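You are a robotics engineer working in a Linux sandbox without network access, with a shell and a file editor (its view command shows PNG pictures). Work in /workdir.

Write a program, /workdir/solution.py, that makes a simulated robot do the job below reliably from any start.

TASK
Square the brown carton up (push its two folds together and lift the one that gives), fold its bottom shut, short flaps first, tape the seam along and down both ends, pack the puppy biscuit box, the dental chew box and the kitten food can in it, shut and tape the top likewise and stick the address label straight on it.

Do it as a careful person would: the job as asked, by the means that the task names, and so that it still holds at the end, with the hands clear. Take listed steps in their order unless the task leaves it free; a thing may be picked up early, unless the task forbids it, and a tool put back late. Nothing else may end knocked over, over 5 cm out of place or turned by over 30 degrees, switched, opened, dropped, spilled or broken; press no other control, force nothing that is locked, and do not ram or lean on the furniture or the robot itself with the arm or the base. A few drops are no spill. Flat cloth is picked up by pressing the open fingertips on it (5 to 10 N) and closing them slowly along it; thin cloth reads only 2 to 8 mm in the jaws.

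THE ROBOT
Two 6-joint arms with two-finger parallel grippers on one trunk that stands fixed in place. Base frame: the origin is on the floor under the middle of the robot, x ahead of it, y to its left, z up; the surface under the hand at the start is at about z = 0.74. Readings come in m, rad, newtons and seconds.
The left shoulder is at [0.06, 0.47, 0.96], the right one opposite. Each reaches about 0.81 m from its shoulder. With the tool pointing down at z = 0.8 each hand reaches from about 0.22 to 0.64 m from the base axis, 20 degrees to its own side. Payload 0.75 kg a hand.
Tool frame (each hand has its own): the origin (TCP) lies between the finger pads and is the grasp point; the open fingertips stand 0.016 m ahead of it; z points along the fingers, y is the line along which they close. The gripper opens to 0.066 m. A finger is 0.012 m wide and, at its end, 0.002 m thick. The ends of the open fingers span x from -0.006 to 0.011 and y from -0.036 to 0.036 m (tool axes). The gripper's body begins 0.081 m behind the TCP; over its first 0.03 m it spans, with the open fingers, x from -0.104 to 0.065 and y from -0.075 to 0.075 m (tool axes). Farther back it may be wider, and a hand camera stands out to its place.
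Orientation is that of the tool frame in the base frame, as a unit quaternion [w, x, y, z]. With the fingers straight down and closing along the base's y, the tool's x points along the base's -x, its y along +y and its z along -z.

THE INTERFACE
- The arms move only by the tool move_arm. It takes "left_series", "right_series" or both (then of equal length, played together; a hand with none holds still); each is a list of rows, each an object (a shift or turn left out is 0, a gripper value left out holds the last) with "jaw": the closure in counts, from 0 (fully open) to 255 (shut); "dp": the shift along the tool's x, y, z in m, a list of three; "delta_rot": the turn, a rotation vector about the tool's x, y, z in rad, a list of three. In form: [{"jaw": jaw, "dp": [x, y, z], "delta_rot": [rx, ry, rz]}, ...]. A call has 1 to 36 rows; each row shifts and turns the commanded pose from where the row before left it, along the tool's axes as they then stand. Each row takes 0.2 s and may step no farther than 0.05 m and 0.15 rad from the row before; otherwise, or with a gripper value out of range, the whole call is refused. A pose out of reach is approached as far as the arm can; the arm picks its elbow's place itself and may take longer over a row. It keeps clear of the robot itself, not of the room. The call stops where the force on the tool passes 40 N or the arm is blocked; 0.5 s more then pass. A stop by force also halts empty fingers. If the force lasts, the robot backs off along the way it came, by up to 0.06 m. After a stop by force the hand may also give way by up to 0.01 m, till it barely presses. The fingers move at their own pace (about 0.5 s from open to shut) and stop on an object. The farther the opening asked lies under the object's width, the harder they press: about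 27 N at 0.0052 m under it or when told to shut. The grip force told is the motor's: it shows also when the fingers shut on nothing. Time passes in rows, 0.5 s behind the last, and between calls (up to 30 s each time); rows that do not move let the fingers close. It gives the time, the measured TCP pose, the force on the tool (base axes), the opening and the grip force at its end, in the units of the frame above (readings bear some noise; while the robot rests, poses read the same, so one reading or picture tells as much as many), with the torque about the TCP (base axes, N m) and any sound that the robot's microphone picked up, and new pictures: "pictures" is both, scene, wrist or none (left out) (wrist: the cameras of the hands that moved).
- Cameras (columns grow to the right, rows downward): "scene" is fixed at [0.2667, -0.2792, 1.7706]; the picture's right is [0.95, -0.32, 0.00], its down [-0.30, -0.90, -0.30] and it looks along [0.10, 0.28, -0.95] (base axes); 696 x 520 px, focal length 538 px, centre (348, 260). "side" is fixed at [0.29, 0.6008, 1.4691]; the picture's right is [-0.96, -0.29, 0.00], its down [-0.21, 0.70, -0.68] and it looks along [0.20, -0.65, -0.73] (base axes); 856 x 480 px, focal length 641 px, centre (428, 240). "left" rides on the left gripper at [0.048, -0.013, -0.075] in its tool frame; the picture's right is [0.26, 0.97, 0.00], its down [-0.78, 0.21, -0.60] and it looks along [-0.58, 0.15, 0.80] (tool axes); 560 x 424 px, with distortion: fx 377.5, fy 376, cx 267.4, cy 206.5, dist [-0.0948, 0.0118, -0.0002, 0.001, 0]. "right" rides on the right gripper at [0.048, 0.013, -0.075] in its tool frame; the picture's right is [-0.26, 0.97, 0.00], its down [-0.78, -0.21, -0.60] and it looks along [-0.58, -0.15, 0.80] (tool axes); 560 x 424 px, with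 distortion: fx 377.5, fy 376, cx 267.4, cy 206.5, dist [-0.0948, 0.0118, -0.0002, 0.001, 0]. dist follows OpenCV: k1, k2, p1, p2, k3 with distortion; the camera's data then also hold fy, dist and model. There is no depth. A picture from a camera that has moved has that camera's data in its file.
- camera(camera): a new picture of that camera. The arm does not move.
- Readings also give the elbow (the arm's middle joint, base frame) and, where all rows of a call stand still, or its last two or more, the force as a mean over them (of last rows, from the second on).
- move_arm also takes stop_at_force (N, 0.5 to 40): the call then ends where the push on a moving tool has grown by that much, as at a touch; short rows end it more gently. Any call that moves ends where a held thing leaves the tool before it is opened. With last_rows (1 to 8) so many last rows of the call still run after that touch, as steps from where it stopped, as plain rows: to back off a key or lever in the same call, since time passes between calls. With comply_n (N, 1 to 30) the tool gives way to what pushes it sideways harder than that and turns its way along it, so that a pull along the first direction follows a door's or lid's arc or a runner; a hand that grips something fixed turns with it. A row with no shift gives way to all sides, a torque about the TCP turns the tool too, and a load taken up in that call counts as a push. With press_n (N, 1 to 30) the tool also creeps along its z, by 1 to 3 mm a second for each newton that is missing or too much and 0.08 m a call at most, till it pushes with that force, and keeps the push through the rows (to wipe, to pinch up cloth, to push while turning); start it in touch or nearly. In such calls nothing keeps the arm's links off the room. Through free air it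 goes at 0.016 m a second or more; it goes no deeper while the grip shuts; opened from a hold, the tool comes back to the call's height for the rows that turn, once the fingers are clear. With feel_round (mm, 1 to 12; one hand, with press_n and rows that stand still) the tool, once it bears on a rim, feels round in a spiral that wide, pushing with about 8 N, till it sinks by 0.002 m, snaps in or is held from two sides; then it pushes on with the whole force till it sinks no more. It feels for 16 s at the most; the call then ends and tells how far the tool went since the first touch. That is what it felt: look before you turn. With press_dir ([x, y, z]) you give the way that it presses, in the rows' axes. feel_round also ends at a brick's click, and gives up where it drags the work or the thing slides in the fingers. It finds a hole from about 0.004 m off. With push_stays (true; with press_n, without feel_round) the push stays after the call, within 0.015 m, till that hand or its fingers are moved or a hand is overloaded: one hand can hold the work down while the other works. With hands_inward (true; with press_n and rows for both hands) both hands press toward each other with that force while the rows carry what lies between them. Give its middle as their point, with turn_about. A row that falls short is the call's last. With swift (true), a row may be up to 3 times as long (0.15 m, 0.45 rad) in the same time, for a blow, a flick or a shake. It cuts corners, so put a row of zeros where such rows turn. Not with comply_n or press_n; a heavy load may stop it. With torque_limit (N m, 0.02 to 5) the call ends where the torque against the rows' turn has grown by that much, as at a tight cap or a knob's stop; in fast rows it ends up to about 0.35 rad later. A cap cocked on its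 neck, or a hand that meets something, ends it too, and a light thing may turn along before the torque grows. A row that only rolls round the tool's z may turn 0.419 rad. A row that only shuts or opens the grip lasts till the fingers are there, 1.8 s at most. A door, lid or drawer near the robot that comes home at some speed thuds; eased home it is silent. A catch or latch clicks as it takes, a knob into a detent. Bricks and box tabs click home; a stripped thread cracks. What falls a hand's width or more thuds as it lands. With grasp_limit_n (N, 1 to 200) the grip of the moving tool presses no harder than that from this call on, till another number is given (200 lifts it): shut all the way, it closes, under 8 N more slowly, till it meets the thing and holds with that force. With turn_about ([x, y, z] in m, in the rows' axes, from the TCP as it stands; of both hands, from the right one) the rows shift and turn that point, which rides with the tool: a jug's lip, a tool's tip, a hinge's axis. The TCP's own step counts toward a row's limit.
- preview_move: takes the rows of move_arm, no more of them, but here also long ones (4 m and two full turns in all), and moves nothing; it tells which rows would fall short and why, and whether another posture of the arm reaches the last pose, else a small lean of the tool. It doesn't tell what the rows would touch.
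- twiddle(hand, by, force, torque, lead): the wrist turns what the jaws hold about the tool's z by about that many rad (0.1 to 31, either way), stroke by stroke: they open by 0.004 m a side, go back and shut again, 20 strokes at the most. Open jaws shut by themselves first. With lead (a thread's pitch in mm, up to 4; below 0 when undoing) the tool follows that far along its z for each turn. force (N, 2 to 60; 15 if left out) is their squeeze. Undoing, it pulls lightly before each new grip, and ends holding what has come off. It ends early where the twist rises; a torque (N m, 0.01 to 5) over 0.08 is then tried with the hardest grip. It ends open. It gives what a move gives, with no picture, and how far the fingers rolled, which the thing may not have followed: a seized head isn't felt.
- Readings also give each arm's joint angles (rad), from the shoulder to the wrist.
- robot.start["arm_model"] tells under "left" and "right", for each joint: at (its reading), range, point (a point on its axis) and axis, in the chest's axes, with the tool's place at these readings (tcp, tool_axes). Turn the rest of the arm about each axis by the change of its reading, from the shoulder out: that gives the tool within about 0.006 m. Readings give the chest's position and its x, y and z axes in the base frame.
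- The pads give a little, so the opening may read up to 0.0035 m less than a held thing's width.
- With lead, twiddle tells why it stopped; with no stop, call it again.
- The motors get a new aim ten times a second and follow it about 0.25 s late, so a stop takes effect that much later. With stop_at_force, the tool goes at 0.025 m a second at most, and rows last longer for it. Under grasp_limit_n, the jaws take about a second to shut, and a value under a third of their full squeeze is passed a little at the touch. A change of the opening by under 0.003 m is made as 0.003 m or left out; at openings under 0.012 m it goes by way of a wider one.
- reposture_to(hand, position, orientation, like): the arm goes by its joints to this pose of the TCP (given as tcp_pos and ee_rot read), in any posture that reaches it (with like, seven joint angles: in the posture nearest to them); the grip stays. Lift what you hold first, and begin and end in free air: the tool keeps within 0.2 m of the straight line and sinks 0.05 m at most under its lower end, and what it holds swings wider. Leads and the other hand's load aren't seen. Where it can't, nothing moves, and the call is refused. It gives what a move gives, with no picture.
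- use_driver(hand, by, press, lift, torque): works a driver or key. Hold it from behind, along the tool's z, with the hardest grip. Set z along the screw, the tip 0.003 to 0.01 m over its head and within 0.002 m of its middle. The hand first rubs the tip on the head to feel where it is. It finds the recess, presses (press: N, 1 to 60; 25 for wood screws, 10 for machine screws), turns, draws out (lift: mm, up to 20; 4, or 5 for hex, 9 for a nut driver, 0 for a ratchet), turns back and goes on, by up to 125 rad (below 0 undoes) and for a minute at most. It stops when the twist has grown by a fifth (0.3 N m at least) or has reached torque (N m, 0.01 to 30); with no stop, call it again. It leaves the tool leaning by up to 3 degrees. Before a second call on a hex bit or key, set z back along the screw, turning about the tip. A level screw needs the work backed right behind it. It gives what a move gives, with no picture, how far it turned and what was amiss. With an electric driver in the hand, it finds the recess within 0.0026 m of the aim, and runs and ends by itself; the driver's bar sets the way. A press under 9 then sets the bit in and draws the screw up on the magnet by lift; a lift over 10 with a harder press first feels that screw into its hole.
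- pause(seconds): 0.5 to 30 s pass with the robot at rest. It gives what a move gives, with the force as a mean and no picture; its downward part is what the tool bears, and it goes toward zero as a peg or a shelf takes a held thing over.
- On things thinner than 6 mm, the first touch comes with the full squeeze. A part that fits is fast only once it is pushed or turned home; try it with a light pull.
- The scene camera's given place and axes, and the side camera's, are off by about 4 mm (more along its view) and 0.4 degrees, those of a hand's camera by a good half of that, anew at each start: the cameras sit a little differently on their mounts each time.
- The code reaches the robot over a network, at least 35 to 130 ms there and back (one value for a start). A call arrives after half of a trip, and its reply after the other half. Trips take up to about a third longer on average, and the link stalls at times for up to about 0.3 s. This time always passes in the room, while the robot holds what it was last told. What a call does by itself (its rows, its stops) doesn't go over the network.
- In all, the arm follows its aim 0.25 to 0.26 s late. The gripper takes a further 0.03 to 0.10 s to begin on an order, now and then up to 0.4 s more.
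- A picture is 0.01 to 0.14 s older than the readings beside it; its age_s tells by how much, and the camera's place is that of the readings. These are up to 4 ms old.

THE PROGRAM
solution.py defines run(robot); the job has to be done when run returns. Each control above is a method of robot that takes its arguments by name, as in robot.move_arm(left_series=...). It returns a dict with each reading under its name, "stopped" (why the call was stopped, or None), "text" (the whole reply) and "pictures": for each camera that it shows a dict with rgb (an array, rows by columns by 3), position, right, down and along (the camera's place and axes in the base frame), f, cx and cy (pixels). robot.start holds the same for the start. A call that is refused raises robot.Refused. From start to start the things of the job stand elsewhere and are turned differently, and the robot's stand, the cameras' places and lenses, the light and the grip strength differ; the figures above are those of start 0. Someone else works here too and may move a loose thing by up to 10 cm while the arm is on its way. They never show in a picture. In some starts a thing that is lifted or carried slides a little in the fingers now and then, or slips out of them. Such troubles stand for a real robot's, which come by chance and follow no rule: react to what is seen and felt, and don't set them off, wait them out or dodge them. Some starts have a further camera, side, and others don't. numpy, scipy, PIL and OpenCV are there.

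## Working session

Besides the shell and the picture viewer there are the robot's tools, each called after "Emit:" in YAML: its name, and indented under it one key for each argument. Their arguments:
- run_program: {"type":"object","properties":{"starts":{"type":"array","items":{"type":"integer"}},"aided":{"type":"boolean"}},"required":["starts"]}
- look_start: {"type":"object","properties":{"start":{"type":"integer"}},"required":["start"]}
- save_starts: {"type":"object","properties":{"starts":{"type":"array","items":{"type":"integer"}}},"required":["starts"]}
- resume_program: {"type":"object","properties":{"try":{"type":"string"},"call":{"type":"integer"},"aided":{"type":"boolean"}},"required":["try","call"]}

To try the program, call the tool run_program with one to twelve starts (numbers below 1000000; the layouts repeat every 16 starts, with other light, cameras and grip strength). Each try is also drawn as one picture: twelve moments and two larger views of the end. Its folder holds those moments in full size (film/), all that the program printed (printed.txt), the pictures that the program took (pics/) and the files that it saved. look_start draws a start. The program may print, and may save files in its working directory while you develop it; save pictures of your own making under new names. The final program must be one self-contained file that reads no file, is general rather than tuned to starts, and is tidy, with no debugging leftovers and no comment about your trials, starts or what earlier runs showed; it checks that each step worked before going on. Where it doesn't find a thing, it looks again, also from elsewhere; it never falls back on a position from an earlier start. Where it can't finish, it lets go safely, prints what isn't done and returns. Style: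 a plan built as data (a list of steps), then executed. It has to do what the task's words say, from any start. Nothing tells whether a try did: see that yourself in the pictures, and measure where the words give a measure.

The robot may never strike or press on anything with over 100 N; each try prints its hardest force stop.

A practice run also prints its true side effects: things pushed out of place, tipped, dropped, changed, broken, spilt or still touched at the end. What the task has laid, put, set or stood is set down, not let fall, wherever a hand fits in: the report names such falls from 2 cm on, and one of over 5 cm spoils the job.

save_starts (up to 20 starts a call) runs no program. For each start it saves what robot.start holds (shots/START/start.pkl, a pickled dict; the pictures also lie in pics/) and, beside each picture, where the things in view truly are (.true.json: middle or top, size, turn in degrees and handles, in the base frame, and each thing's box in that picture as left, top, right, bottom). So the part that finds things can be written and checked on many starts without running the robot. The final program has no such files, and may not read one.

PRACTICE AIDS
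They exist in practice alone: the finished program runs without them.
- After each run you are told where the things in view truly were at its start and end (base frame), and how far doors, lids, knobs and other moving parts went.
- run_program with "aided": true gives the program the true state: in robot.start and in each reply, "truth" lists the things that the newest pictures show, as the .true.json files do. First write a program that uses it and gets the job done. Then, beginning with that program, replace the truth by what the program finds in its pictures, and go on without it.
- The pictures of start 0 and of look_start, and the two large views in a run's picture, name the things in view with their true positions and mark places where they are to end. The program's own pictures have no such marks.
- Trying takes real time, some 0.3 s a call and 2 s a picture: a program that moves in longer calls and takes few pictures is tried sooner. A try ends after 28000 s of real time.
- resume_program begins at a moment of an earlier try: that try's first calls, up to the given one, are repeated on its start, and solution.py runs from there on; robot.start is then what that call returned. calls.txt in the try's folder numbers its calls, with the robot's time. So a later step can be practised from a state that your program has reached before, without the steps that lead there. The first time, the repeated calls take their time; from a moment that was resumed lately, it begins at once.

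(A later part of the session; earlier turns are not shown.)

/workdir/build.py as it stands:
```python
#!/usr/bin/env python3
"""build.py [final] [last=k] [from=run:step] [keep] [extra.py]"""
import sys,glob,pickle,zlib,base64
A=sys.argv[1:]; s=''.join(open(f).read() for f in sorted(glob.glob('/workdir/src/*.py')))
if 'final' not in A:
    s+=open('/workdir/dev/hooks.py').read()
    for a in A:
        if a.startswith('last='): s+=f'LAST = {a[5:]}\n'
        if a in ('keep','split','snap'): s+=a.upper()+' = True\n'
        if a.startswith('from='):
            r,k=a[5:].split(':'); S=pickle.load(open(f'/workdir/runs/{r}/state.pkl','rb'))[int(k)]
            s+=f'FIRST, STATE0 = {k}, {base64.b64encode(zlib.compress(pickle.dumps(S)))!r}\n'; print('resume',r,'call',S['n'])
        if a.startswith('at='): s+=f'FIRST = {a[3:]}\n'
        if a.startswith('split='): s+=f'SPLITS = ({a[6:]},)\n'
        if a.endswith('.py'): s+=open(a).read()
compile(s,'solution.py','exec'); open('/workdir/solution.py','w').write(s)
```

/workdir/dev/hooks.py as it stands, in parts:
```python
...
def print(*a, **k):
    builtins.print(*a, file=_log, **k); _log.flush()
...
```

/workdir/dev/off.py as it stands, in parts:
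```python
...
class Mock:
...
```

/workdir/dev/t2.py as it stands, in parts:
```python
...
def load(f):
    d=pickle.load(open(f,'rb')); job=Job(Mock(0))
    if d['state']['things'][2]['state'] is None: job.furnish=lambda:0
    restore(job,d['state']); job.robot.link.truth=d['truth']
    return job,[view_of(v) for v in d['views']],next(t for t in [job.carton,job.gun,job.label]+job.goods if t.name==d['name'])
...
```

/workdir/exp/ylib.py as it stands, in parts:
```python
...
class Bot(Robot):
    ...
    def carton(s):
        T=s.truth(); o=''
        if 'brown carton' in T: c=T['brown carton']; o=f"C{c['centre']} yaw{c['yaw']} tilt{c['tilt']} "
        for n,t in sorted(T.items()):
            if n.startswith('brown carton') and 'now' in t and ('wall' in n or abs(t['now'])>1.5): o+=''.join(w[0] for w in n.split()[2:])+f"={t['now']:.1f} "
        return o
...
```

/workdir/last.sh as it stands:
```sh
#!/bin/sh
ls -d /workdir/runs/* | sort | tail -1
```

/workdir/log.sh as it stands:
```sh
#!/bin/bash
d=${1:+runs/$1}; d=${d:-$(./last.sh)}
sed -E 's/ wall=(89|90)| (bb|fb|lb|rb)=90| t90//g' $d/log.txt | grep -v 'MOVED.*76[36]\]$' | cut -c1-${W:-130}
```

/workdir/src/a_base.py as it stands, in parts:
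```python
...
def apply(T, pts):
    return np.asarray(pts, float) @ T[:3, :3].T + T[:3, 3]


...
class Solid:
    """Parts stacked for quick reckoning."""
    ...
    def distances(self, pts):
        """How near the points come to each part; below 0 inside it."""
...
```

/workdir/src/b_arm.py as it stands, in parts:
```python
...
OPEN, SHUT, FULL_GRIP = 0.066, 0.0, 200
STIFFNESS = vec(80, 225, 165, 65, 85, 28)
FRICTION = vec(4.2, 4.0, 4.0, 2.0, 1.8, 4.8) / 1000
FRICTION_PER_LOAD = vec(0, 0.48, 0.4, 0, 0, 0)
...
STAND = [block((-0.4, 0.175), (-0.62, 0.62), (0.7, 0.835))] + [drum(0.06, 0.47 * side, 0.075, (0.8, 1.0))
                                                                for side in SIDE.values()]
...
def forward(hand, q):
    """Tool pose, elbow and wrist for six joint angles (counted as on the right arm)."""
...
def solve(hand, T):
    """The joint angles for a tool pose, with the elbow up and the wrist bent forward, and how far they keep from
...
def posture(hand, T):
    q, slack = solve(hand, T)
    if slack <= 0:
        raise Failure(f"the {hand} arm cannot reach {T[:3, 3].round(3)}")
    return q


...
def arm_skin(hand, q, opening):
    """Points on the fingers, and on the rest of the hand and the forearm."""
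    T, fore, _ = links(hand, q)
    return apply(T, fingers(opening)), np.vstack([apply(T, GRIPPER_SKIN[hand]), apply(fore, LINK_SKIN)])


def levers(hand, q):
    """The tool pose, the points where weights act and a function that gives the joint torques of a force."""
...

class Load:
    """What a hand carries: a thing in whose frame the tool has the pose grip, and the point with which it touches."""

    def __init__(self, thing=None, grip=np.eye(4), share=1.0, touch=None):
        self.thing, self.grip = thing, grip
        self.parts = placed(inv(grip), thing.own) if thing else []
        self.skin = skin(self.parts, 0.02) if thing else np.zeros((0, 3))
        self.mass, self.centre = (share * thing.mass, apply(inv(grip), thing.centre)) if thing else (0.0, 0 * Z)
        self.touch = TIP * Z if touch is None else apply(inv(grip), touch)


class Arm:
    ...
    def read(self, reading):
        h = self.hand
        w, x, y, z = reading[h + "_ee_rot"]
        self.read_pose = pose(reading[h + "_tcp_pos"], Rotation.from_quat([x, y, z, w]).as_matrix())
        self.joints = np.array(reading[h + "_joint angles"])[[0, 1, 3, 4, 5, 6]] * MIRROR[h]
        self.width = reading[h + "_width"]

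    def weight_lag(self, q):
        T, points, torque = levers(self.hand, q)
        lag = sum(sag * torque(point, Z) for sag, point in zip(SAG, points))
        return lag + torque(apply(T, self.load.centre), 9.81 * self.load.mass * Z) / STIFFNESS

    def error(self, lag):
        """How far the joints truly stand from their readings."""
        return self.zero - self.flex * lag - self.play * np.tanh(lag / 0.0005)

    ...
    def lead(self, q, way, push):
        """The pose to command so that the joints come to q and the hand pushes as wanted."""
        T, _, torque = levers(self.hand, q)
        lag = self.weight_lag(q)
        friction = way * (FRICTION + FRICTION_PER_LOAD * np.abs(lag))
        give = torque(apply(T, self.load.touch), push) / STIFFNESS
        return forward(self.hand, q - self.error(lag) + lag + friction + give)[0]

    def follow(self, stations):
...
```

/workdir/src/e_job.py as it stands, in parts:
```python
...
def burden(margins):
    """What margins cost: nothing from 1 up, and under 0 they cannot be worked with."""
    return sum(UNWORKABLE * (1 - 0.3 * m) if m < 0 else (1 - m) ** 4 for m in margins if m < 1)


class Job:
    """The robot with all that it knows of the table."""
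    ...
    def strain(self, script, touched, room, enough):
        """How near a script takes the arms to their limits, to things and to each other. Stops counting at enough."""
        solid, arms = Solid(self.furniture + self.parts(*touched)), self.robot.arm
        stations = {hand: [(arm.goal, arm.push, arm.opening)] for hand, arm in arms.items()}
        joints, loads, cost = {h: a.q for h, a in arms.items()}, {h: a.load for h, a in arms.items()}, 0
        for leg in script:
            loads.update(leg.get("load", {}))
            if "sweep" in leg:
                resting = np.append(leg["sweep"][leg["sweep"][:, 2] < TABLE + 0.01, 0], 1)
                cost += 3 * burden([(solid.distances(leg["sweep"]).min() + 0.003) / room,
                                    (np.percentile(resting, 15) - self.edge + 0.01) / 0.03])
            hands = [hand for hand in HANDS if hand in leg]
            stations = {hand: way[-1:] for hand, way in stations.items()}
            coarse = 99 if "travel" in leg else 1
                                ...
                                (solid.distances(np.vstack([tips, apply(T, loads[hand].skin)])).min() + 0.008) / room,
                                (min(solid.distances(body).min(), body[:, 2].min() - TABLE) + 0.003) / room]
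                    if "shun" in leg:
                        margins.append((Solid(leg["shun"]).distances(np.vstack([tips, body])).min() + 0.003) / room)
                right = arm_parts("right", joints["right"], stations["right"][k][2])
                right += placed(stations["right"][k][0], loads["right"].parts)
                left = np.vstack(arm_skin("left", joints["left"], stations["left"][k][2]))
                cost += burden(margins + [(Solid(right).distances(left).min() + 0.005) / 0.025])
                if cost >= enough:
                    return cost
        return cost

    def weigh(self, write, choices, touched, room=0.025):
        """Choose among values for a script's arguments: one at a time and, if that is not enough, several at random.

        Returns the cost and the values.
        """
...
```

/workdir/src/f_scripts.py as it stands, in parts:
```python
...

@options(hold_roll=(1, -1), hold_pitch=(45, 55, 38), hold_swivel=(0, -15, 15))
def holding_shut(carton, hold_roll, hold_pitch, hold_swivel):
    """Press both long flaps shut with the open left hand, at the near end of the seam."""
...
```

View /workdir/runs/114_start1/film.png

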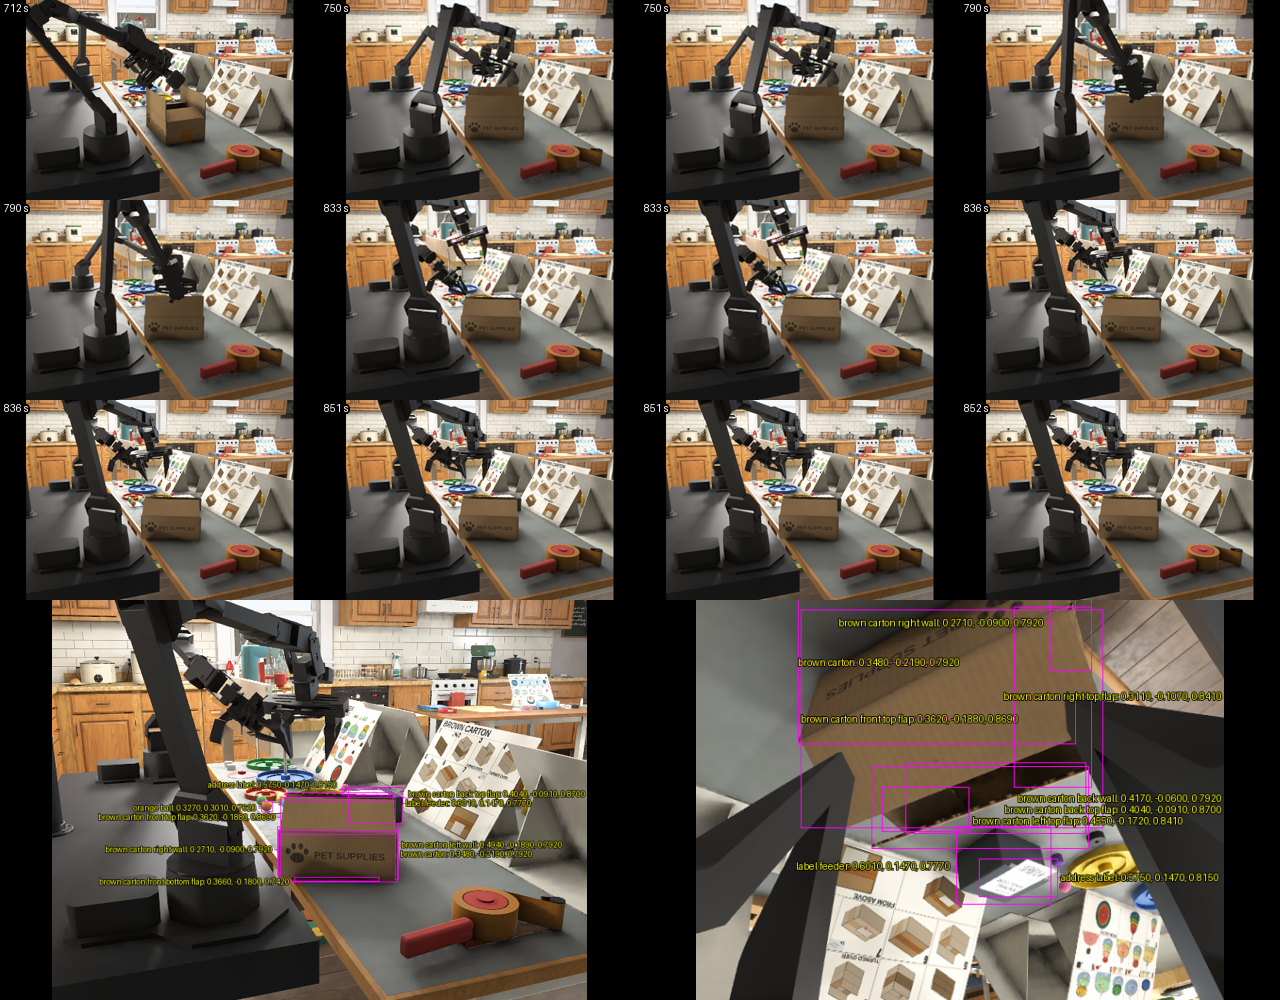

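```bash
cd /workdir && cat > dev/t5.py <<'E'
exec(open('/workdir/dev/off.py').read())
S=pickle.load(open('/workdir/runs/113_start1/state.pkl','rb'))[13]
m=Mock(1); job=Job(m)
job.carton.__dict__.update(S['things'][0]); a=job.robot.left; a.__dict__.update(S['arms']['left'])
for roll,pitch in ((1,45),(1,55),(1,62),(-1,45)):
  leg=holding_shut(job.carton,roll,pitch,0)[-1]; q=posture('left',leg['left'])
  for F in (0,12,18):
    T=a.lead(q,np.zeros(6),-F*Z); qq=solve('left',T)[0]; P=np.vstack(arm_skin('left',qq,OPEN))
    d=Solid(STAND).distances(P); lo=P[(P[:,0]<0.23)]; 
    print(roll,pitch,F,T[:3,3],d,lo[lo[:,2].argmin()], P[P[:,0].argmin()],qq)
E
python3 dev/t5.py; grep -l "robot's body" runs/*/printed.txt runs/*/log.txt; python3 -c "
import pickle;s=pickle.load(open('shots/0/start.pkl','rb'));print([k for k in s]);print({k:v for k,v in s['arm_model'].items() if k not in('left','right')})"
```

```text
1 45 0 [ 0.305 -0.112  0.881] [0.039 0.194 0.27 ] [ 0.177 -0.043  0.874] [0.078 0.22  1.089] [-1.36   0.814  1.095  0.832  0.921  1.654]
1 45 12 [ 0.3   -0.102  0.849] [0.015 0.194 0.275] [ 0.172 -0.033  0.85 ] [0.078 0.217 1.081] [-1.36   0.847  1.121  0.81   0.924  1.654]
1 45 18 [ 0.298 -0.096  0.834] [0.003 0.194 0.278] [ 0.153 -0.08   0.838] [0.079 0.216 1.077] [-1.36   0.864  1.134  0.799  0.925  1.654]
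1 55 0 [ 0.305 -0.114  0.884] [0.067 0.198 0.271] [ 0.18  -0.043  0.902] [0.091 0.213 1.08 ] [-1.316  0.845  0.95   0.562  1.019  1.906]
1 55 12 [ 0.3   -0.104  0.852] [0.043 0.198 0.275] [ 0.175 -0.035  0.878] [0.091 0.21  1.072] [-1.316  0.878  0.976  0.543  1.025  1.906]
1 55 18 [ 0.298 -0.098  0.837] [0.031 0.198 0.277] [ 0.156 -0.082  0.866] [0.092 0.209 1.068] [-1.316  0.895  0.989  0.534  1.028  1.906]
1 62 0 [ 0.306 -0.115  0.886] [0.087 0.203 0.272] [ 0.184 -0.043  0.921] [0.102 0.204 1.067] [-1.284  0.893  0.809  0.401  1.135  2.051]
1 62 12 [ 0.301 -0.106  0.855] [0.063 0.203 0.275] [ 0.18  -0.037  0.898] [0.103 0.202 1.058] [-1.284  0.926  0.834  0.386  1.142  2.051]
1 62 18 [ 0.298 -0.1    0.839] [0.051 0.203 0.277] [ 0.161 -0.085  0.886] [0.103 0.201 1.053] [-1.284  0.943  0.847  0.378  1.145  2.051]
-1 45 0 [ 0.305 -0.112  0.881] [0.062 0.194 0.271] [ 0.217 -0.082  0.885] [0.078 0.22  1.089] [-1.36   0.814  1.095  0.832  0.921 -1.488]
-1 45 12 [ 0.3   -0.102  0.849] [0.037 0.194 0.276] [ 0.213 -0.073  0.857] [0.078 0.217 1.081] [-1.36   0.847  1.121  0.81   0.924 -1.488]
-1 45 18 [ 0.298 -0.096  0.834] [0.026 0.194 0.279] [ 0.202 -0.095  0.844] [0.079 0.216 1.077] [-1.36   0.864  1.134  0.799  0.925 -1.488]
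runs/010_start0/log.txt
runs/027_start0/log.txt
runs/028_start0/log.txt
runs/114_start1/log.txt
['stopped', 'text', 'time', 'left_tcp_pos', 'left_ee_rot', 'left_wrist_force', 'left_moment', 'left_width', 'left_finger_force', 'left_joint angles', 'left_elbow', 'right_tcp_pos', 'right_ee_rot', 'right_wrist_force', 'right_moment', 'right_width', 'right_finger_force', 'right_joint angles', 'right_elbow', 'chest position', 'chest axes', 'pictures', 'arm_model']
{}
```

```bash
cd /workdir && python3 - <<'E'
import sys; sys.path.insert(0,'dev'); from ed import *
sub(B,'''        T, _, torque = levers(self.hand, q)
        lag = self.weight_lag(q)
        friction = way * (FRICTION + FRICTION_PER_LOAD * np.abs(lag))
        give = torque(apply(T, self.load.touch), push) / STIFFNESS
        return forward(self.hand, q - self.error(lag) + lag + friction + give)[0]
''','''        lag = self.weight_lag(q)
        friction = way * (FRICTION + FRICTION_PER_LOAD * np.abs(lag))
        return forward(self.hand, q - self.error(lag) + lag + friction + give(self.hand, q, self.load, push))[0]
''')
sub(B,'''class Load:''','''def give(hand, q, load, push):
    """How far the joints must be commanded past where they are for the hand to push with a force."""
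    T, _, torque = levers(hand, q)
    return torque(apply(T, load.touch), push) / STIFFNESS


class Load:''')
sub(E,'''        joints, loads, cost = {h: a.q for h, a in arms.items()}, {h: a.load for h, a in arms.items()}, 0
''','''        joints, loads, cost = {h: a.q for h, a in arms.items()}, {h: a.load for h, a in arms.items()}, 0
''')
sub(E,'''                if cost >= enough:
                    return cost
        return cost
''','''                if cost >= enough:
                    return cost
            for hand, push in leg.get("push", {}).items():
                led = joints[hand] + give(hand, joints[hand], loads[hand], push)
                cost += burden([(Solid(STAND).distances(arm_skin(hand, led, OPEN)[1]).min() - 0.012) / 0.025,
                                solve(hand, forward(hand, led)[0])[1] / 0.1])
        return cost
''')
sub(F,'hold_pitch=(45, 55, 38)','hold_pitch=(45, 55, 62, 38)')
E
./build.py from=113_start1:13 split=14
```

```text
resume 113_start1 call 400
```

Emit:
resume_program:
  try: "113_start1"
  call: 400
  aided: true

```text
start 1: the program ran to its end; ended at 996 s after 88 calls; force stops 0; side effects: none; picture: runs/115_start1/film.png
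truly, at the start (base frame, m): brown carton middle [0.46, -0.113, 0.742], turned -90.0 degrees; puppy biscuit box middle [0.481, 0.086, 0.759], turned 70.0 degrees; brown carton inside top [0.415, -0.113, 0.828], turned -90.0 degrees; dental chew box middle [0.313, 0.223, 0.756], turned 93.0 degrees; kitten food can middle [0.317, 0.087, 0.759], turned 77.0 degrees; address label middle [0.575, 0.147, 0.815], turned -90.0 degrees; brown carton left bottom flap middle [0.37, -0.077, 0.749], turned to 0.0 degrees (shut 90.0, open 0.0); brown carton front bottom flap middle [0.366, -0.113, 0.742], turned to 0.0 degrees (shut 90.0, open 0.0); brown carton back bottom flap middle [0.366, -0.282, 0.752], turned to 0.0 degrees (shut 90.0, open 0.0); brown carton left wall middle [0.46, -0.077, 0.749], turned to 2.0 degrees (shut 90.0, open 0.0); orange ball middle [0.327, 0.301, 0.762], turned -90.0 degrees; brown carton right bottom flap middle [0.37, -0.318, 0.745], turned to -0.0 degrees (shut 90.0, open 0.0); brown carton back wall middle [0.46, -0.282, 0.752], turned to 178.0 degrees (shut 90.0, open 0.0); blue ball middle [0.389, 0.301, 0.762], turned -90.0 degrees; brown carton right wall middle [0.46, -0.318, 0.745], turned to 2.0 degrees (shut 90.0, open 0.0); brown carton left top flap middle [0.55, -0.077, 0.749], turned to 0.0 degrees (shut 90.0, open 0.0)
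truly, at the end (base frame, m): brown carton middle [0.368, -0.226, 0.792], turned 160.0 degrees; address label middle [0.575, 0.147, 0.815], turned -90.0 degrees; brown carton front top flap middle [0.383, -0.186, 0.843], turned to 90.3 degrees (shut 90.0, open 0.0); brown carton right top flap middle [0.323, -0.117, 0.839], turned to 90.0 degrees (shut 90.0, open 0.0); brown carton back top flap middle [0.411, -0.103, 0.843], turned to 90.2 degrees (shut 90.0, open 0.0); brown carton right wall middle [0.282, -0.103, 0.792], turned to 89.4 degrees (shut 90.0, open 0.0); brown carton back wall middle [0.425, -0.062, 0.792], turned to 90.6 degrees (shut 90.0, open 0.0); brown carton left top flap middle [0.47, -0.171, 0.839], turned to 90.0 degrees (shut 90.0, open 0.0); brown carton right bottom flap middle [0.323, -0.117, 0.745], turned to 89.7 degrees (shut 90.0, open 0.0); brown carton front bottom flap middle [0.383, -0.186, 0.742], turned to 90.0 degrees (shut 90.0, open 0.0); brown carton left wall middle [0.511, -0.185, 0.792], turned to 89.4 degrees (shut 90.0, open 0.0); orange ball middle [0.327, 0.301, 0.762], turned -90.0 degrees; label feeder middle [0.601, 0.147, 0.777], turned -90.0 degrees; blue ball middle [0.389, 0.301, 0.762], turned -90.0 degrees; thumb nut middle [0.47, 0.27, 0.747], turned -90.0 degrees; red tape gun middle [0.485, -0.515, 0.769], turned 7.0 degrees
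truly, parts that move: brown carton left bottom flap turns from 90 (shut) to 0 (open) degrees: 0 at the start, 0 to 89.7 on the way, 89.7 at the end; brown carton front bottom flap turns from 90 (shut) to 0 (open) degrees: 0 at the start, 0 to 90 on the way, 90 at the end; brown carton back bottom flap turns from 90 (shut) to 0 (open) degrees: 0 at the start, 0 to 0 on the way, 0 at the end; brown carton left wall turns from 90 (shut) to 0 (open) degrees: 2 at the start, 2 to 89.4 on the way, 89.4 at the end; brown carton right bottom flap turns from 90 (shut) to 0 (open) degrees: -0 at the start, -0 to 89.7 on the way, 89.7 at the end; brown carton back wall turns from 90 (shut) to 0 (open) degrees: 178 at the start, 90.6 to 178 on the way, 90.6 at the end; brown carton right wall turns from 90 (shut) to 0 (open) degrees: 2 at the start, 2 to 89.4 on the way, 89.4 at the end; brown carton left top flap turns from 90 (shut) to 0 (open) degrees: 0 at the start, 0 to 90 on the way, 90 at the end
```

```bash
cd /workdir && ./log.sh | sed -E 's/ (lt|rt|bt|ft)=90//g'
```

```text
STEP 13 tape the top [400] t=0
  plan holding_shut 0.1 hold_roll:-1 hold_pitch:55
   .[402] l[316,-112,918] m[0,1,1] F[0,0,1] w66 C[369,-229,792] y160 bt=51 ft=50 lt=88 rt=88  
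   .[403] l[316,-112,848] m[-1,2,-1] F[-1,2,28] w64 C[369,-229,792] y160  
  see[407] brown carton q0.74/1 [401,-143] [-20,90,90,90,90,90] err[2,5,1] 0.1 | C[369,-229,792] y160 
  plan taking_the_gun 0.0 
  see[409] tape gun q0.40/4 NOT FOUND C[369,-229,792] y160 
  see[413] tape gun q0.68/1 [390,-544] 10 err[4,1] 0.9 z0.769 t0
  plan taking_the_gun 0.0 
  see[415] tape gun q0.64/1 [393,-541] 8 err[7,4] -0.8 z0.769 t0
   .[416] r[458,-532,788] m[2,-1,-1] F[1,0,2] w46 C[369,-229,792] y160  
   .[417] r[458,-532,748] m[-1,2,-2] F[-2,0,2] w46 C[369,-229,792] y160  
   .[418] r[458,-532,748] m[0,2,-2] F[-3,0,3] w22 C[369,-229,792] y160  
   .[419] r[458,-532,758] m[-1,2,0] F[2,0,-7] w22 C[369,-229,792] y160  
   .[420] r[458,-532,788] m[1,1,2] F[2,-2,-7] w22 C[369,-229,792] y160  
   g[421] goal[187,-341,3] m[4,3,4] true[356,-290,8] off[-2,0,1] F[0,0,-6] w22 lm[-1,2,-1] 
  plan taping 0.3 last_lead:55 rise:0.09
  grip[427] [60,0,17] 50.1 err handle[5,4,-2] centre[3,6,-3]
  plan taping 0.3 last_lead:55 rise:0.09
   g[429] goal[149,5,-55] m[1,-2,-1] true[154,0,-55] off[0,0,0] F[0,0,-3] w22 lm[-1,2,-1] 
   g[430] goal[137,5,-55] m[-5,2,5] true[138,3,-49] off[-1,1,1] F[9,4,-4] w22 lm[-1,2,-1] 
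   g[431] goal[137,5,-28] m[-10,3,3] true[138,3,-26] off[-5,0,-2] F[3,1,-7] w23 lm[-1,2,-1] rip
   g[432] goal[137,5,-4] m[-17,3,5] true[136,3,-2] off[-10,-2,-5] F[4,0,-5] w23 lm[-1,2,-1] rip
   g[434] goal[60,5,13] m[-10,-7,-3] true[54,-6,10] off[-10,-2,-5] F[3,1,2] w22 lm[-1,2,-1] snap, rip, rip
   g[435] goal[25,5,13] m[-2,-3,-3] true[27,-2,9] off[-3,3,-3] F[2,2,2] w22 lm[-1,2,-1] rip
   g[436] goal[-15,5,13] m[0,-1,-3] true[-10,-1,10] off[-1,5,-3] F[2,5,1] w22 lm[-1,2,-1] rip
   g[437] goal[-14,3,13] m[1,4,-2] true[-10,3,10] off[-1,6,-3] F[0,-4,4] w22 lm[-2,4,-7] 
   g[439] goal[-15,4,13] m[0,4,-2] true[-10,4,10] off[-1,6,-3] F[-1,-2,1] w22 lm[2,5,-2] 
   g[440] goal[-55,3,12] m[-1,0,-2] true[-53,-2,10] off[-1,6,-3] F[2,4,1] w22 lm[2,4,-2] rip, rip
   g[441] goal[-95,2,12] m[4,0,-3] true[-85,-1,10] off[-1,6,-2] F[1,0,5] w22 lm[2,5,-3] rip, rip
   g[442] goal[-137,2,-26] m[6,1,1] true[-131,1,-33] off[-3,6,-3] F[-3,0,-2] w22 lm[2,5,-3] rip
   g[443] goal[-137,2,-43] m[13,0,0] true[-131,-1,-59] off[5,6,-3] F[-4,1,-2] w23 lm[2,5,-3] 
   g[444] goal[-137,2,-60] m[15,1,0] true[-133,-1,-78] off[13,6,-3] F[-5,0,-2] w23 lm[2,5,-4] snap, rip
   g[446] goal[-236,0,95] m[17,5,5] true[-238,2,93] off[14,5,-3] F[0,0,-6] w23 lm[2,3,0] snap
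  plan laying_the_gun_down 0.0 
   .[450] r[628,-538,790] m[2,2,-3] F[1,0,-3] w22 C[366,-223,792] y160  
   .[451] r[458,-532,760] m[2,-2,-2] F[-2,0,0] w22 C[366,-223,792] y160  
   .[452] r[458,-532,748] m[2,-2,-1] F[-4,1,4] w22 C[366,-223,792] y160  
   .[453] r[458,-532,748] m[2,-1,-2] F[1,0,0] w46 C[366,-223,792] y160  
   .[454] r[458,-532,828] m[1,-1,-2] F[0,0,-2] w46 C[366,-223,792] y160  
  see[455] tape gun q0.62/1 [397,-537] 5 err[5,9] -2.9 z0.769 t0
  see[460] brown carton q0.72/1 [397,-136] [-20,90,90,90,90,90] err[2,6,1] 0.2 | C[366,-223,792] y160 
  plan holding_shut 0.1 hold_roll:-1 hold_pitch:62
   .[462] l[313,-106,918] m[1,1,-1] F[2,-8,0] w66 C[366,-223,792] y160  
   .[463] l[313,-106,848] m[-1,2,-2] F[-2,1,28] w64 C[368,-226,792] y160  
  see[467] brown carton q0.70/1 [398,-138] [-20,90,90,90,90,90] err[2,6,1] 0.5 | C[368,-226,792] y160 
  plan taking_the_gun 0.0 swivel:5
  see[469] tape gun q0.66/1 [398,-541] 7 err[6,5] -1.1 z0.769 t0
   .[470] r[464,-532,788] m[0,0,-3] F[-2,1,2] w46 C[368,-226,792] y160  
   .[471] r[464,-532,748] m[0,0,0] F[-2,1,2] w46 C[368,-226,792] y160  
   .[472] r[464,-532,748] m[0,0,-1] F[-3,1,2] w23 C[368,-226,792] y160  
   .[473] r[464,-532,758] m[1,0,0] F[2,-1,-6] w22 C[368,-226,792] y160  
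   .[474] r[464,-532,788] m[1,1,2] F[1,0,-7] w22 C[368,-226,792] y160  
   g[475] goal[195,-342,3] m[5,-1,5] true[361,-285,6] off[0,0,2] F[0,1,-6] w22 lm[-1,2,-1] 
  plan taping 1044.3 last_lead:55 rise:0.09
Trouble, trying to tape the top: the arms have no room for taping.
   g[476] goal[200,-343,8] m[5,0,5] true[366,-285,13] off[0,0,0] F[1,0,-5] w22 lm[0,1,0] 
   g[477] goal[200,-343,58] m[4,-1,2] true[365,-283,62] off[0,0,0] F[0,0,-6] w22 lm[1,2,2] 
  plan laying_the_gun_down 0.0 
   .[479] r[464,-533,798] m[0,1,-3] F[0,0,-2] w22 C[368,-226,792] y160  
   .[480] r[464,-533,760] m[3,2,-2] F[-2,1,0] w22 C[368,-226,792] y160  
   .[481] r[464,-533,748] m[3,2,0] F[-5,0,8] w22 C[368,-226,792] y160  
   .[482] r[464,-533,748] m[4,2,0] F[0,-2,0] w46 C[368,-226,792] y160  
   .[483] r[464,-533,828] m[3,2,-2] F[0,0,-2] w46 C[368,-226,792] y160  
  see[488] brown carton q0.66/1 [398,-138] [-20,90,90,90,90,90] err[1,6,1] 0.3 | C[368,-226,792] y160 
NOT DONE tape the top
END [488] t=995.6
```

```bash
cd /workdir && ls runs/115_start1/pics | tr '\n' ' '; ls runs/115_start1
```

```text
454_side.json 454_side.png 459_right.json 459_right.png 460_scene.json 460_scene.png 461_side.json 461_side.png 463_right.json 463_right.png 465_right.json 465_right.png 466_scene.json 466_scene.png 467_side.json 467_side.png 469_right.json 469_right.png 478_left.json 478_left.png 479_right.json 479_right.png 480_scene.json 480_scene.png 481_side.json 481_side.png 510_right.json 510_right.png 512_left.json 512_left.png 513_right.json 513_right.png 514_scene.json 514_scene.png 515_side.json 515_side.png 520_right.json 520_right.png 521_scene.json 521_scene.png 522_side.json 522_side.png 524_right.json 524_right.png 540_left.json 540_left.png 541_right.json 541_right.png 542_scene.json 542_scene.png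 543_side.json 543_side.png calls.txt
film
film.png
grip427.pkl
log.txt
look409.pkl
pics
printed.txt
solution.py
state.pkl
```

```bash
cd /workdir && P=runs/115_start1/pics; ./mont.py v/a.png 3 0.8 $P/512_left.png $P/513_right.png $P/515_side.png $P/514_scene.png $P/463_right.png $P/469_right.png; cat mont.py
```

```text
#!/usr/bin/env python3
"""mont.py out.png cols scale files... : labelled contact sheet"""
import sys,os
from PIL import Image, ImageDraw
out,cols,sc=sys.argv[1],int(sys.argv[2]),float(sys.argv[3]); fs=sys.argv[4:]
ims=[]
for f in fs:
    crop=None
    if '@' in f: f,c=f.split('@'); crop=tuple(map(int,c.split(',')))
    im=Image.open(f).convert('RGB')
    if crop: im=im.crop(crop)
    im=im.resize((int(im.width*sc),int(im.height*sc)),Image.LANCZOS)
    d=ImageDraw.Draw(im); d.rectangle((0,0,150,12),fill='black'); d.text((2,0),f.split('/')[-3][-9:]+' '+os.path.basename(f)[:-4] if f.count('/')>1 else os.path.basename(f),fill='yellow'); ims.append(im)
w=max(i.width for i in ims); h=max(i.height for i in ims); rows=(len(ims)+cols-1)//cols
W=Image.new('RGB',(w*cols,h*rows))
for k,i in enumerate(ims): W.paste(i,((k%cols)*w,(k//cols)*h))
W.save(out)
```

View /workdir/v/a.png

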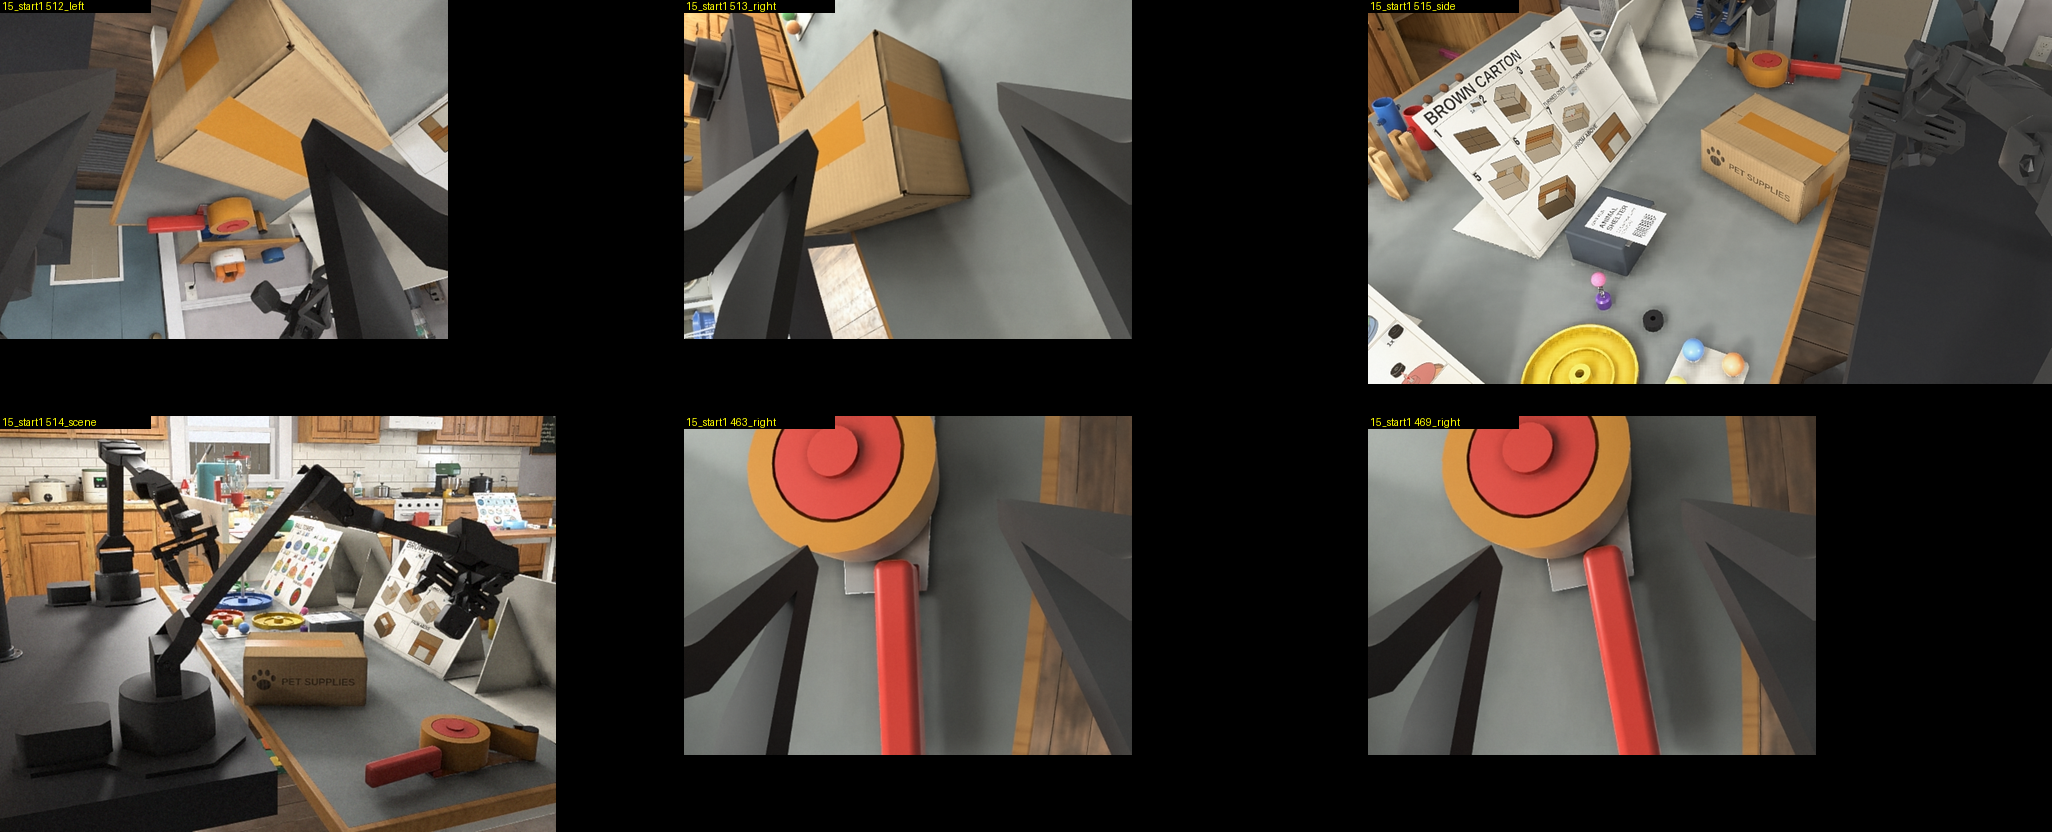

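```bash
cd /workdir && for r in 106_start1 103_start7; do ./log.sh $r | sed -n '/STEP 5/,/STEP 6/p' | grep -E '^   g|grip|plan tap' ; echo; done; grep -l "STEP 5" runs/*/log.txt | tail -12 | tr '\n' ' '; cut -c1-200 exp/e59.py
```

```text
   g[140] goal[256,-339,-81] m[4,0,5] true[417,-272,-83] off[-1,0,0] F[1,1,-6] w22 lm[-2,1,-4] 
  plan taping 0.0 
  grip[146] [58,0,19] 50.2 err handle[7,4,-5] centre[4,4,-6]
  plan taping 0.0 
   g[148] goal[148,6,-55] m[2,-1,5] true[151,5,-46] off[0,0,0] F[2,1,-4] w22 lm[-2,1,-4] 
   g[149] goal[136,6,-55] m[-5,0,1] true[139,8,-51] off[-1,1,-3] F[8,5,-4] w22 lm[-2,1,-4] rip
   g[150] goal[136,6,-28] m[-8,1,4] true[139,7,-23] off[-5,1,-4] F[2,-3,-7] w23 lm[-2,1,-4] 
   g[151] goal[136,6,-4] m[-11,-1,-8] true[141,4,-12] off[-8,0,-7] F[0,-4,-7] w23 lm[-2,1,-4] rip
   g[153] goal[59,6,12] m[-7,-5,-6] true[58,-2,10] off[-8,0,-7] F[2,4,3] w22 lm[-2,1,-4] rip,rip
   g[154] goal[25,5,12] m[-1,-3,-6] true[29,-1,10] off[-3,4,-6] F[2,4,2] w22 lm[-2,1,-4] rip
   g[155] goal[-16,4,12] m[2,0,-5] true[-12,1,10] off[-2,6,-6] F[1,3,1] w22 lm[-2,1,-4] rip
   g[156] goal[-12,1,12] m[-3,1,-5] true[-9,-1,10] off[-4,6,-5] F[0,1,0] w22 lm[3,2,-4] 
   g[158] goal[-12,6,12] m[-3,1,-5] true[-9,3,10] off[-4,6,-5] F[0,0,0] w22 lm[-2,2,-2] 
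   g[159] goal[-53,5,12] m[3,3,-7] true[-40,5,11] off[-4,6,-5] F[1,-3,3] w22 lm[-2,0,-3] rip, rip
   g[160] goal[-93,4,12] m[-2,5,-6] true[-84,6,11] off[-5,4,-7] F[2,-3,2] w22 lm[-3,1,-4] rip, rip
   g[162] goal[-134,2,-26] m[2,-5,-7] true[-130,-2,-38] off[-4,0,-6] F[-3,-1,-4] w22 lm[-2,0,-3] rip,rip
   g[163] goal[-134,2,-43] m[5,0,0] true[-130,-4,-51] off[2,4,-1] F[-4,-1,-3] w22 lm[-3,1,-4] 
   g[164] goal[-134,2,-60] m[7,0,0] true[-131,-4,-73] off[5,4,-1] F[-6,-1,-2] w23 lm[-3,1,-4] 
   g[166] goal[-237,-6,35] m[9,4,-1] true[-240,0,33] off[7,4,-1] F[2,-4,-7] w23 lm[0,0,-1] snap


runs/097_start7/log.txt runs/099_start7/log.txt runs/100_start7/log.txt runs/106_start1/log.txt runs/106_start3/log.txt BLADE=vec(0.227,-0.0046,0)
def main(b):
    K=b.mem['K']; H=b.mem['H']; t=Taper(b,K,H); t.off=vec(0,0.005,0)
    b.go('left off',left=up(b.left.goal,0,0,0.03),push={'left':0*Z},speed=0.008)
    def side(z,o=0): return K@tip([-0.03-o,0.066+o,z],aim(rz(rad(-55))@X-Z,x=-Z))
    b.go(left=shifted(b.left.goal,K[:3,:3]@vec(-0.06,0.0,0.02)),jaws={'left':0}); b.go(left=shifted(b.left.goal,K[:3,:3]@vec(0,0.10,0.04)))
    jgo(b,left=side(0.27,0.05)); b.go(left=side(0.22)); b.go(left=side(0.191),speed=0.008); b.go('left on',left=side(0.191),push={'left':-20*Z})
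    t.off[0]=-0.0; 
    for x,l in ((-0.05,22),(-0.07,26),(-0.09,32),(-0.105,40),(-0.118,48)): t.go(x,0.2015,l,8)
    b.cam('side')
    for a in (110,135,160):
        c,s=math.cos(rad(a)),math.sin(rad(a)); t.go(-0.124+0.0125*c,0.189+0.0125*s,48+(a-90)*0.3,5,a)
    for z in (0.185,0.175,0.165,0.155,0.145,0.135,0.125): t.go(-0.1365,z,72,5,180)
    b.cam('side','scene'); b.mem['off']=t.off
    for l,z in ((60,0.125),(50,0.125),(42,0.125),(35,0.124),(28,0.122),(20,0.12),(20,0.11),(20,0.10)):
        G=gun_at([0,0,0],rad(l),-X); x=min(-0.1365,-0.124-apply(G,BLADE)[0])
        t.go(x,z,l,4,180,learn=False)
        if l in (42,28): b.cam('side')
    b.cam('side'); t.go(-0.19,0.12,20,learn=False); b.cam('side','scene')
```

```bash
cd /workdir && ls runs/106_start1/pics/*.png | sed 's/.*\///' | tr '\n' ' ' | cut -c900-; sed -n 1,200p exp/e60.py | cut -c1-220; echo; cut -c1-220 exp/e61.py; echo; cut -c1-220 exp/e62.py
```

```text
ht.png 208_scene.png 209_side.png 234_left.png 235_right.png 236_scene.png 237_side.png 262_left.png 263_right.png 264_scene.png 265_side.png 
def main(b):
    K=b.mem['K']; H=b.mem['H']; t=Taper(b,K,H); t.off=vec(0.008,0.002,-0.006)
    for i in range(1,14):
        t.go(-0.19-0.01*i,0.12+0.004*i,20,learn=False)
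        if 'snap' in b.reading['text']: break
        if i%3==0: b.cam('side')
    b.cam('side')
    b.go(left=up(b.left.goal,0,0.02,0.08),push={'left':0*Z}); b.go(right=up(b.right.goal,0,-0.1,0.15))
    look(b,'left',apply(K,[-0.24,0.12,0.30]),apply(K,[-0.124,0,0.16])); b.cam('side')

def main(b):
    K=b.mem['K']
    b.go(push={'left':0*Z}); b.go(left=up(b.left.goal,0,0.02,0.08),speed=0.015); b.go(right=up(b.right.goal,0,-0.1,0.15),speed=0.015)
    b.cam('side','scene')
    look(b,'left',apply(K,[-0.24,0.12,0.30]),apply(K,[-0.124,0,0.16]))
    look(b,'left',apply(K,[0.0,0.16,0.42]),apply(K,[0,0,0.19]))

def main(b):
    K=kframe(b)
    tumble(b,K,0.089,0.105,0.083,math.pi,0.18,f=10,t0=8,tl_=8)
```

```bash
cd /workdir && P=runs/106_start1/pics; ls $P/*.png | sed 's/.*\///' | tr '\n' ' ' | cut -c600-900; echo; ./mont.py v/a.png 3 0.8 $P/234_left.png $P/235_right.png $P/237_side.png runs/115_start1/pics/465_right.png runs/115_start1/pics/478_left.png runs/115_start1/pics/479_right.png
```

```text
eft.png 116_right.png 117_scene.png 118_side.png 126_left.png 127_right.png 128_scene.png 129_side.png 147_left.png 148_right.png 149_scene.png 150_side.png 155_right.png 156_scene.png 157_side.png 159_right.png 169_left.png 170_right.png 171_scene.png 172_side.png 204_right.png 206_left.png 207_righ
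```

View /workdir/v/a.png

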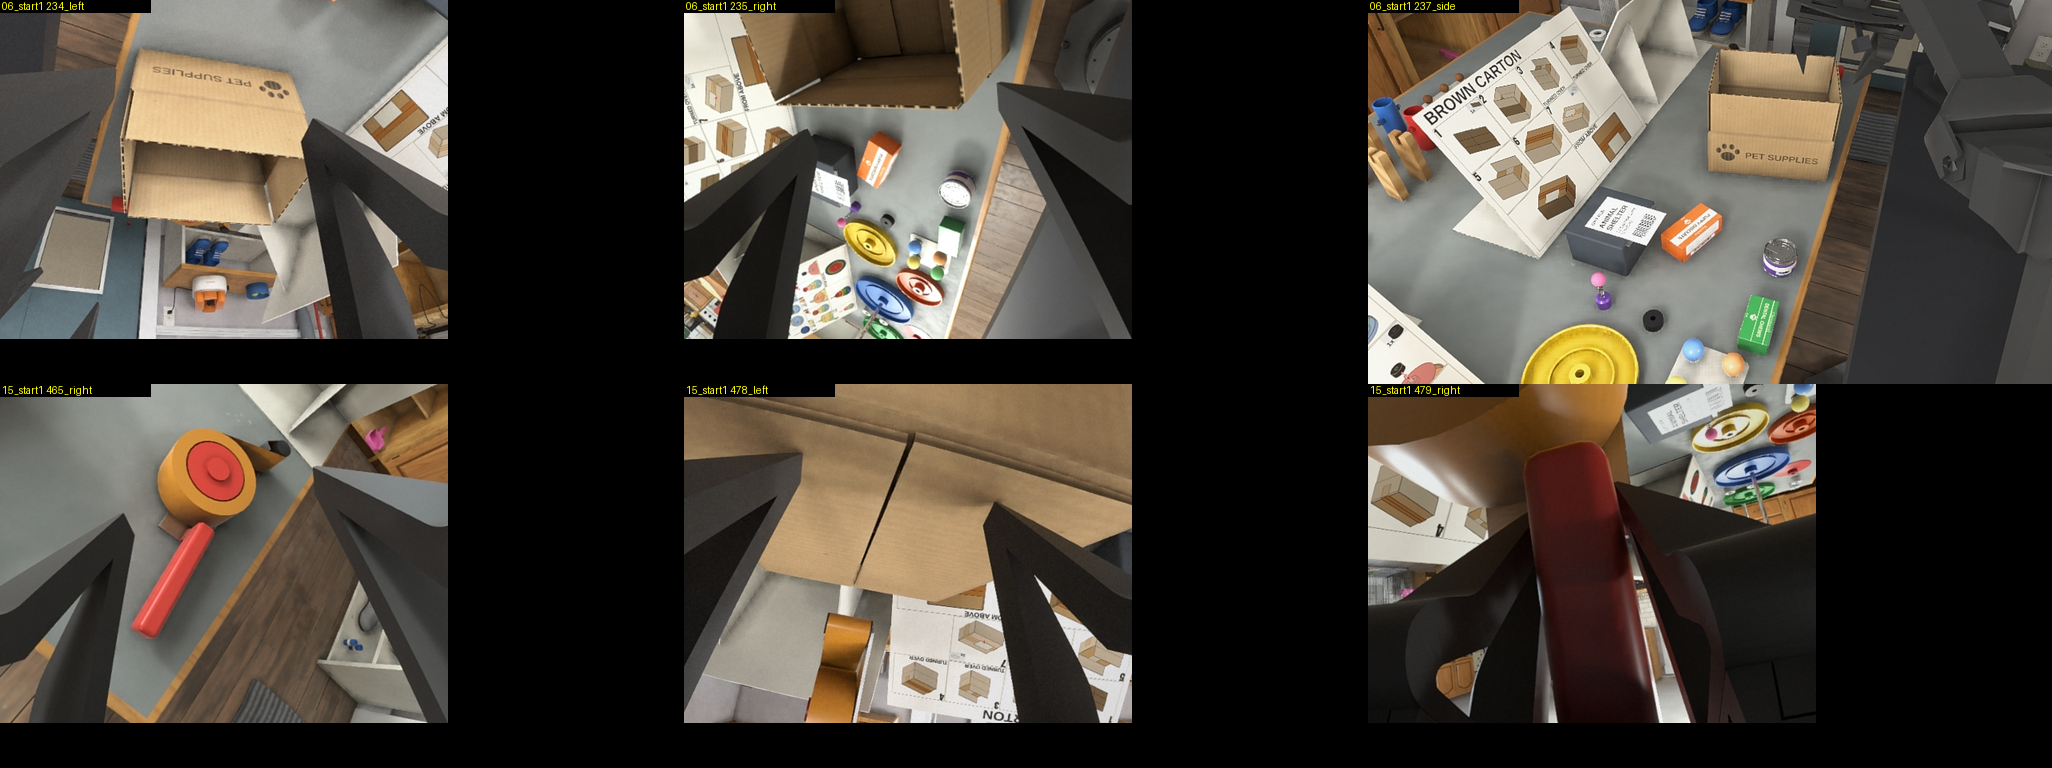

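```bash
cd /workdir && P=runs/106_start1/pics; ./mont.py v/a.png 3 0.8 $P/206_left.png $P/207_right.png $P/209_side.png@330,0,856,400 $P/169_left.png $P/171_scene.png@200,100,696,500 $P/172_side.png@330,0,856,400; sed -n 1,80p exp/ylib.py | grep -n "Taper" -A14 | cut -c1-220
```

```text
(no output)
```

View /workdir/v/a.png

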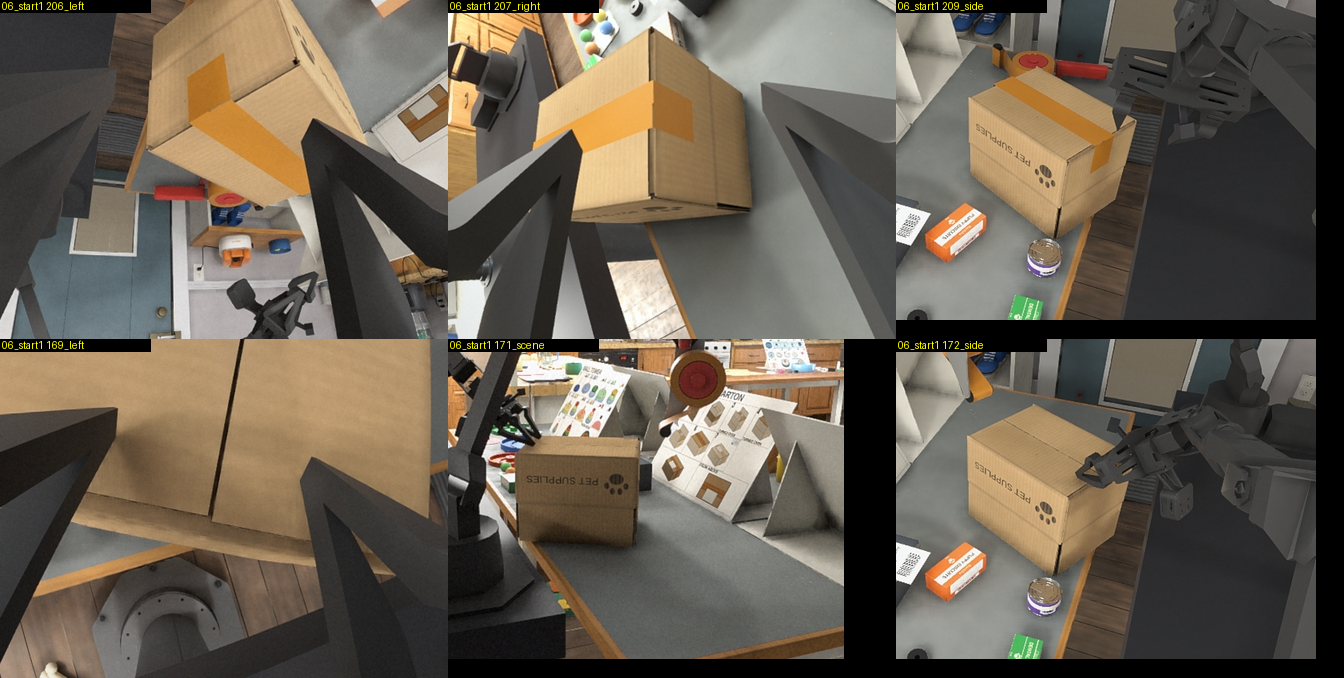

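```bash
cd /workdir && ./mont.py v/a.png 3 3 runs/106_start1/pics/171_scene.png@400,90,530,250 runs/115_start1/pics/480_scene.png@370,180,520,380 runs/115_start1/pics/465_right.png@180,40,380,220; ls runs | grep -E "^0[5-8]" | tr '\n' ' '; grep -l snap runs/*/log.txt | tr '\n' ' '
```

```text
050_start0 051_start0 052_start0 053_start0 054_start0 055_start0 056_start0 057_start0 058_start0 059_start0 060_start0 061_start0 062_start0 063_start0 064_start0 065_start0 066_start0 067_start0 068_start0 069_start0 070_start0 071_start0 072_start0 073_start0 074_start0 075_start0 076_start0 077_start0 078_start0 079_start0 080_start0 081_start0 082_start0 083_start0 084_start0 085_start0 086_start0 087_start0 087_start1 087_start12 087_start2 087_start3 087_start4 087_start6 087_start8 088_start1 088_start12 088_start2 088_start4 089_start0 089_start2 089_start3 089_start7 runs/071_start0/log.txt runs/079_start0/log.txt runs/101_start7/log.txt runs/102_start7/log.txt runs/103_start7/log.txt runs/106_start1/log.txt runs/115_start1/log.txt 
```

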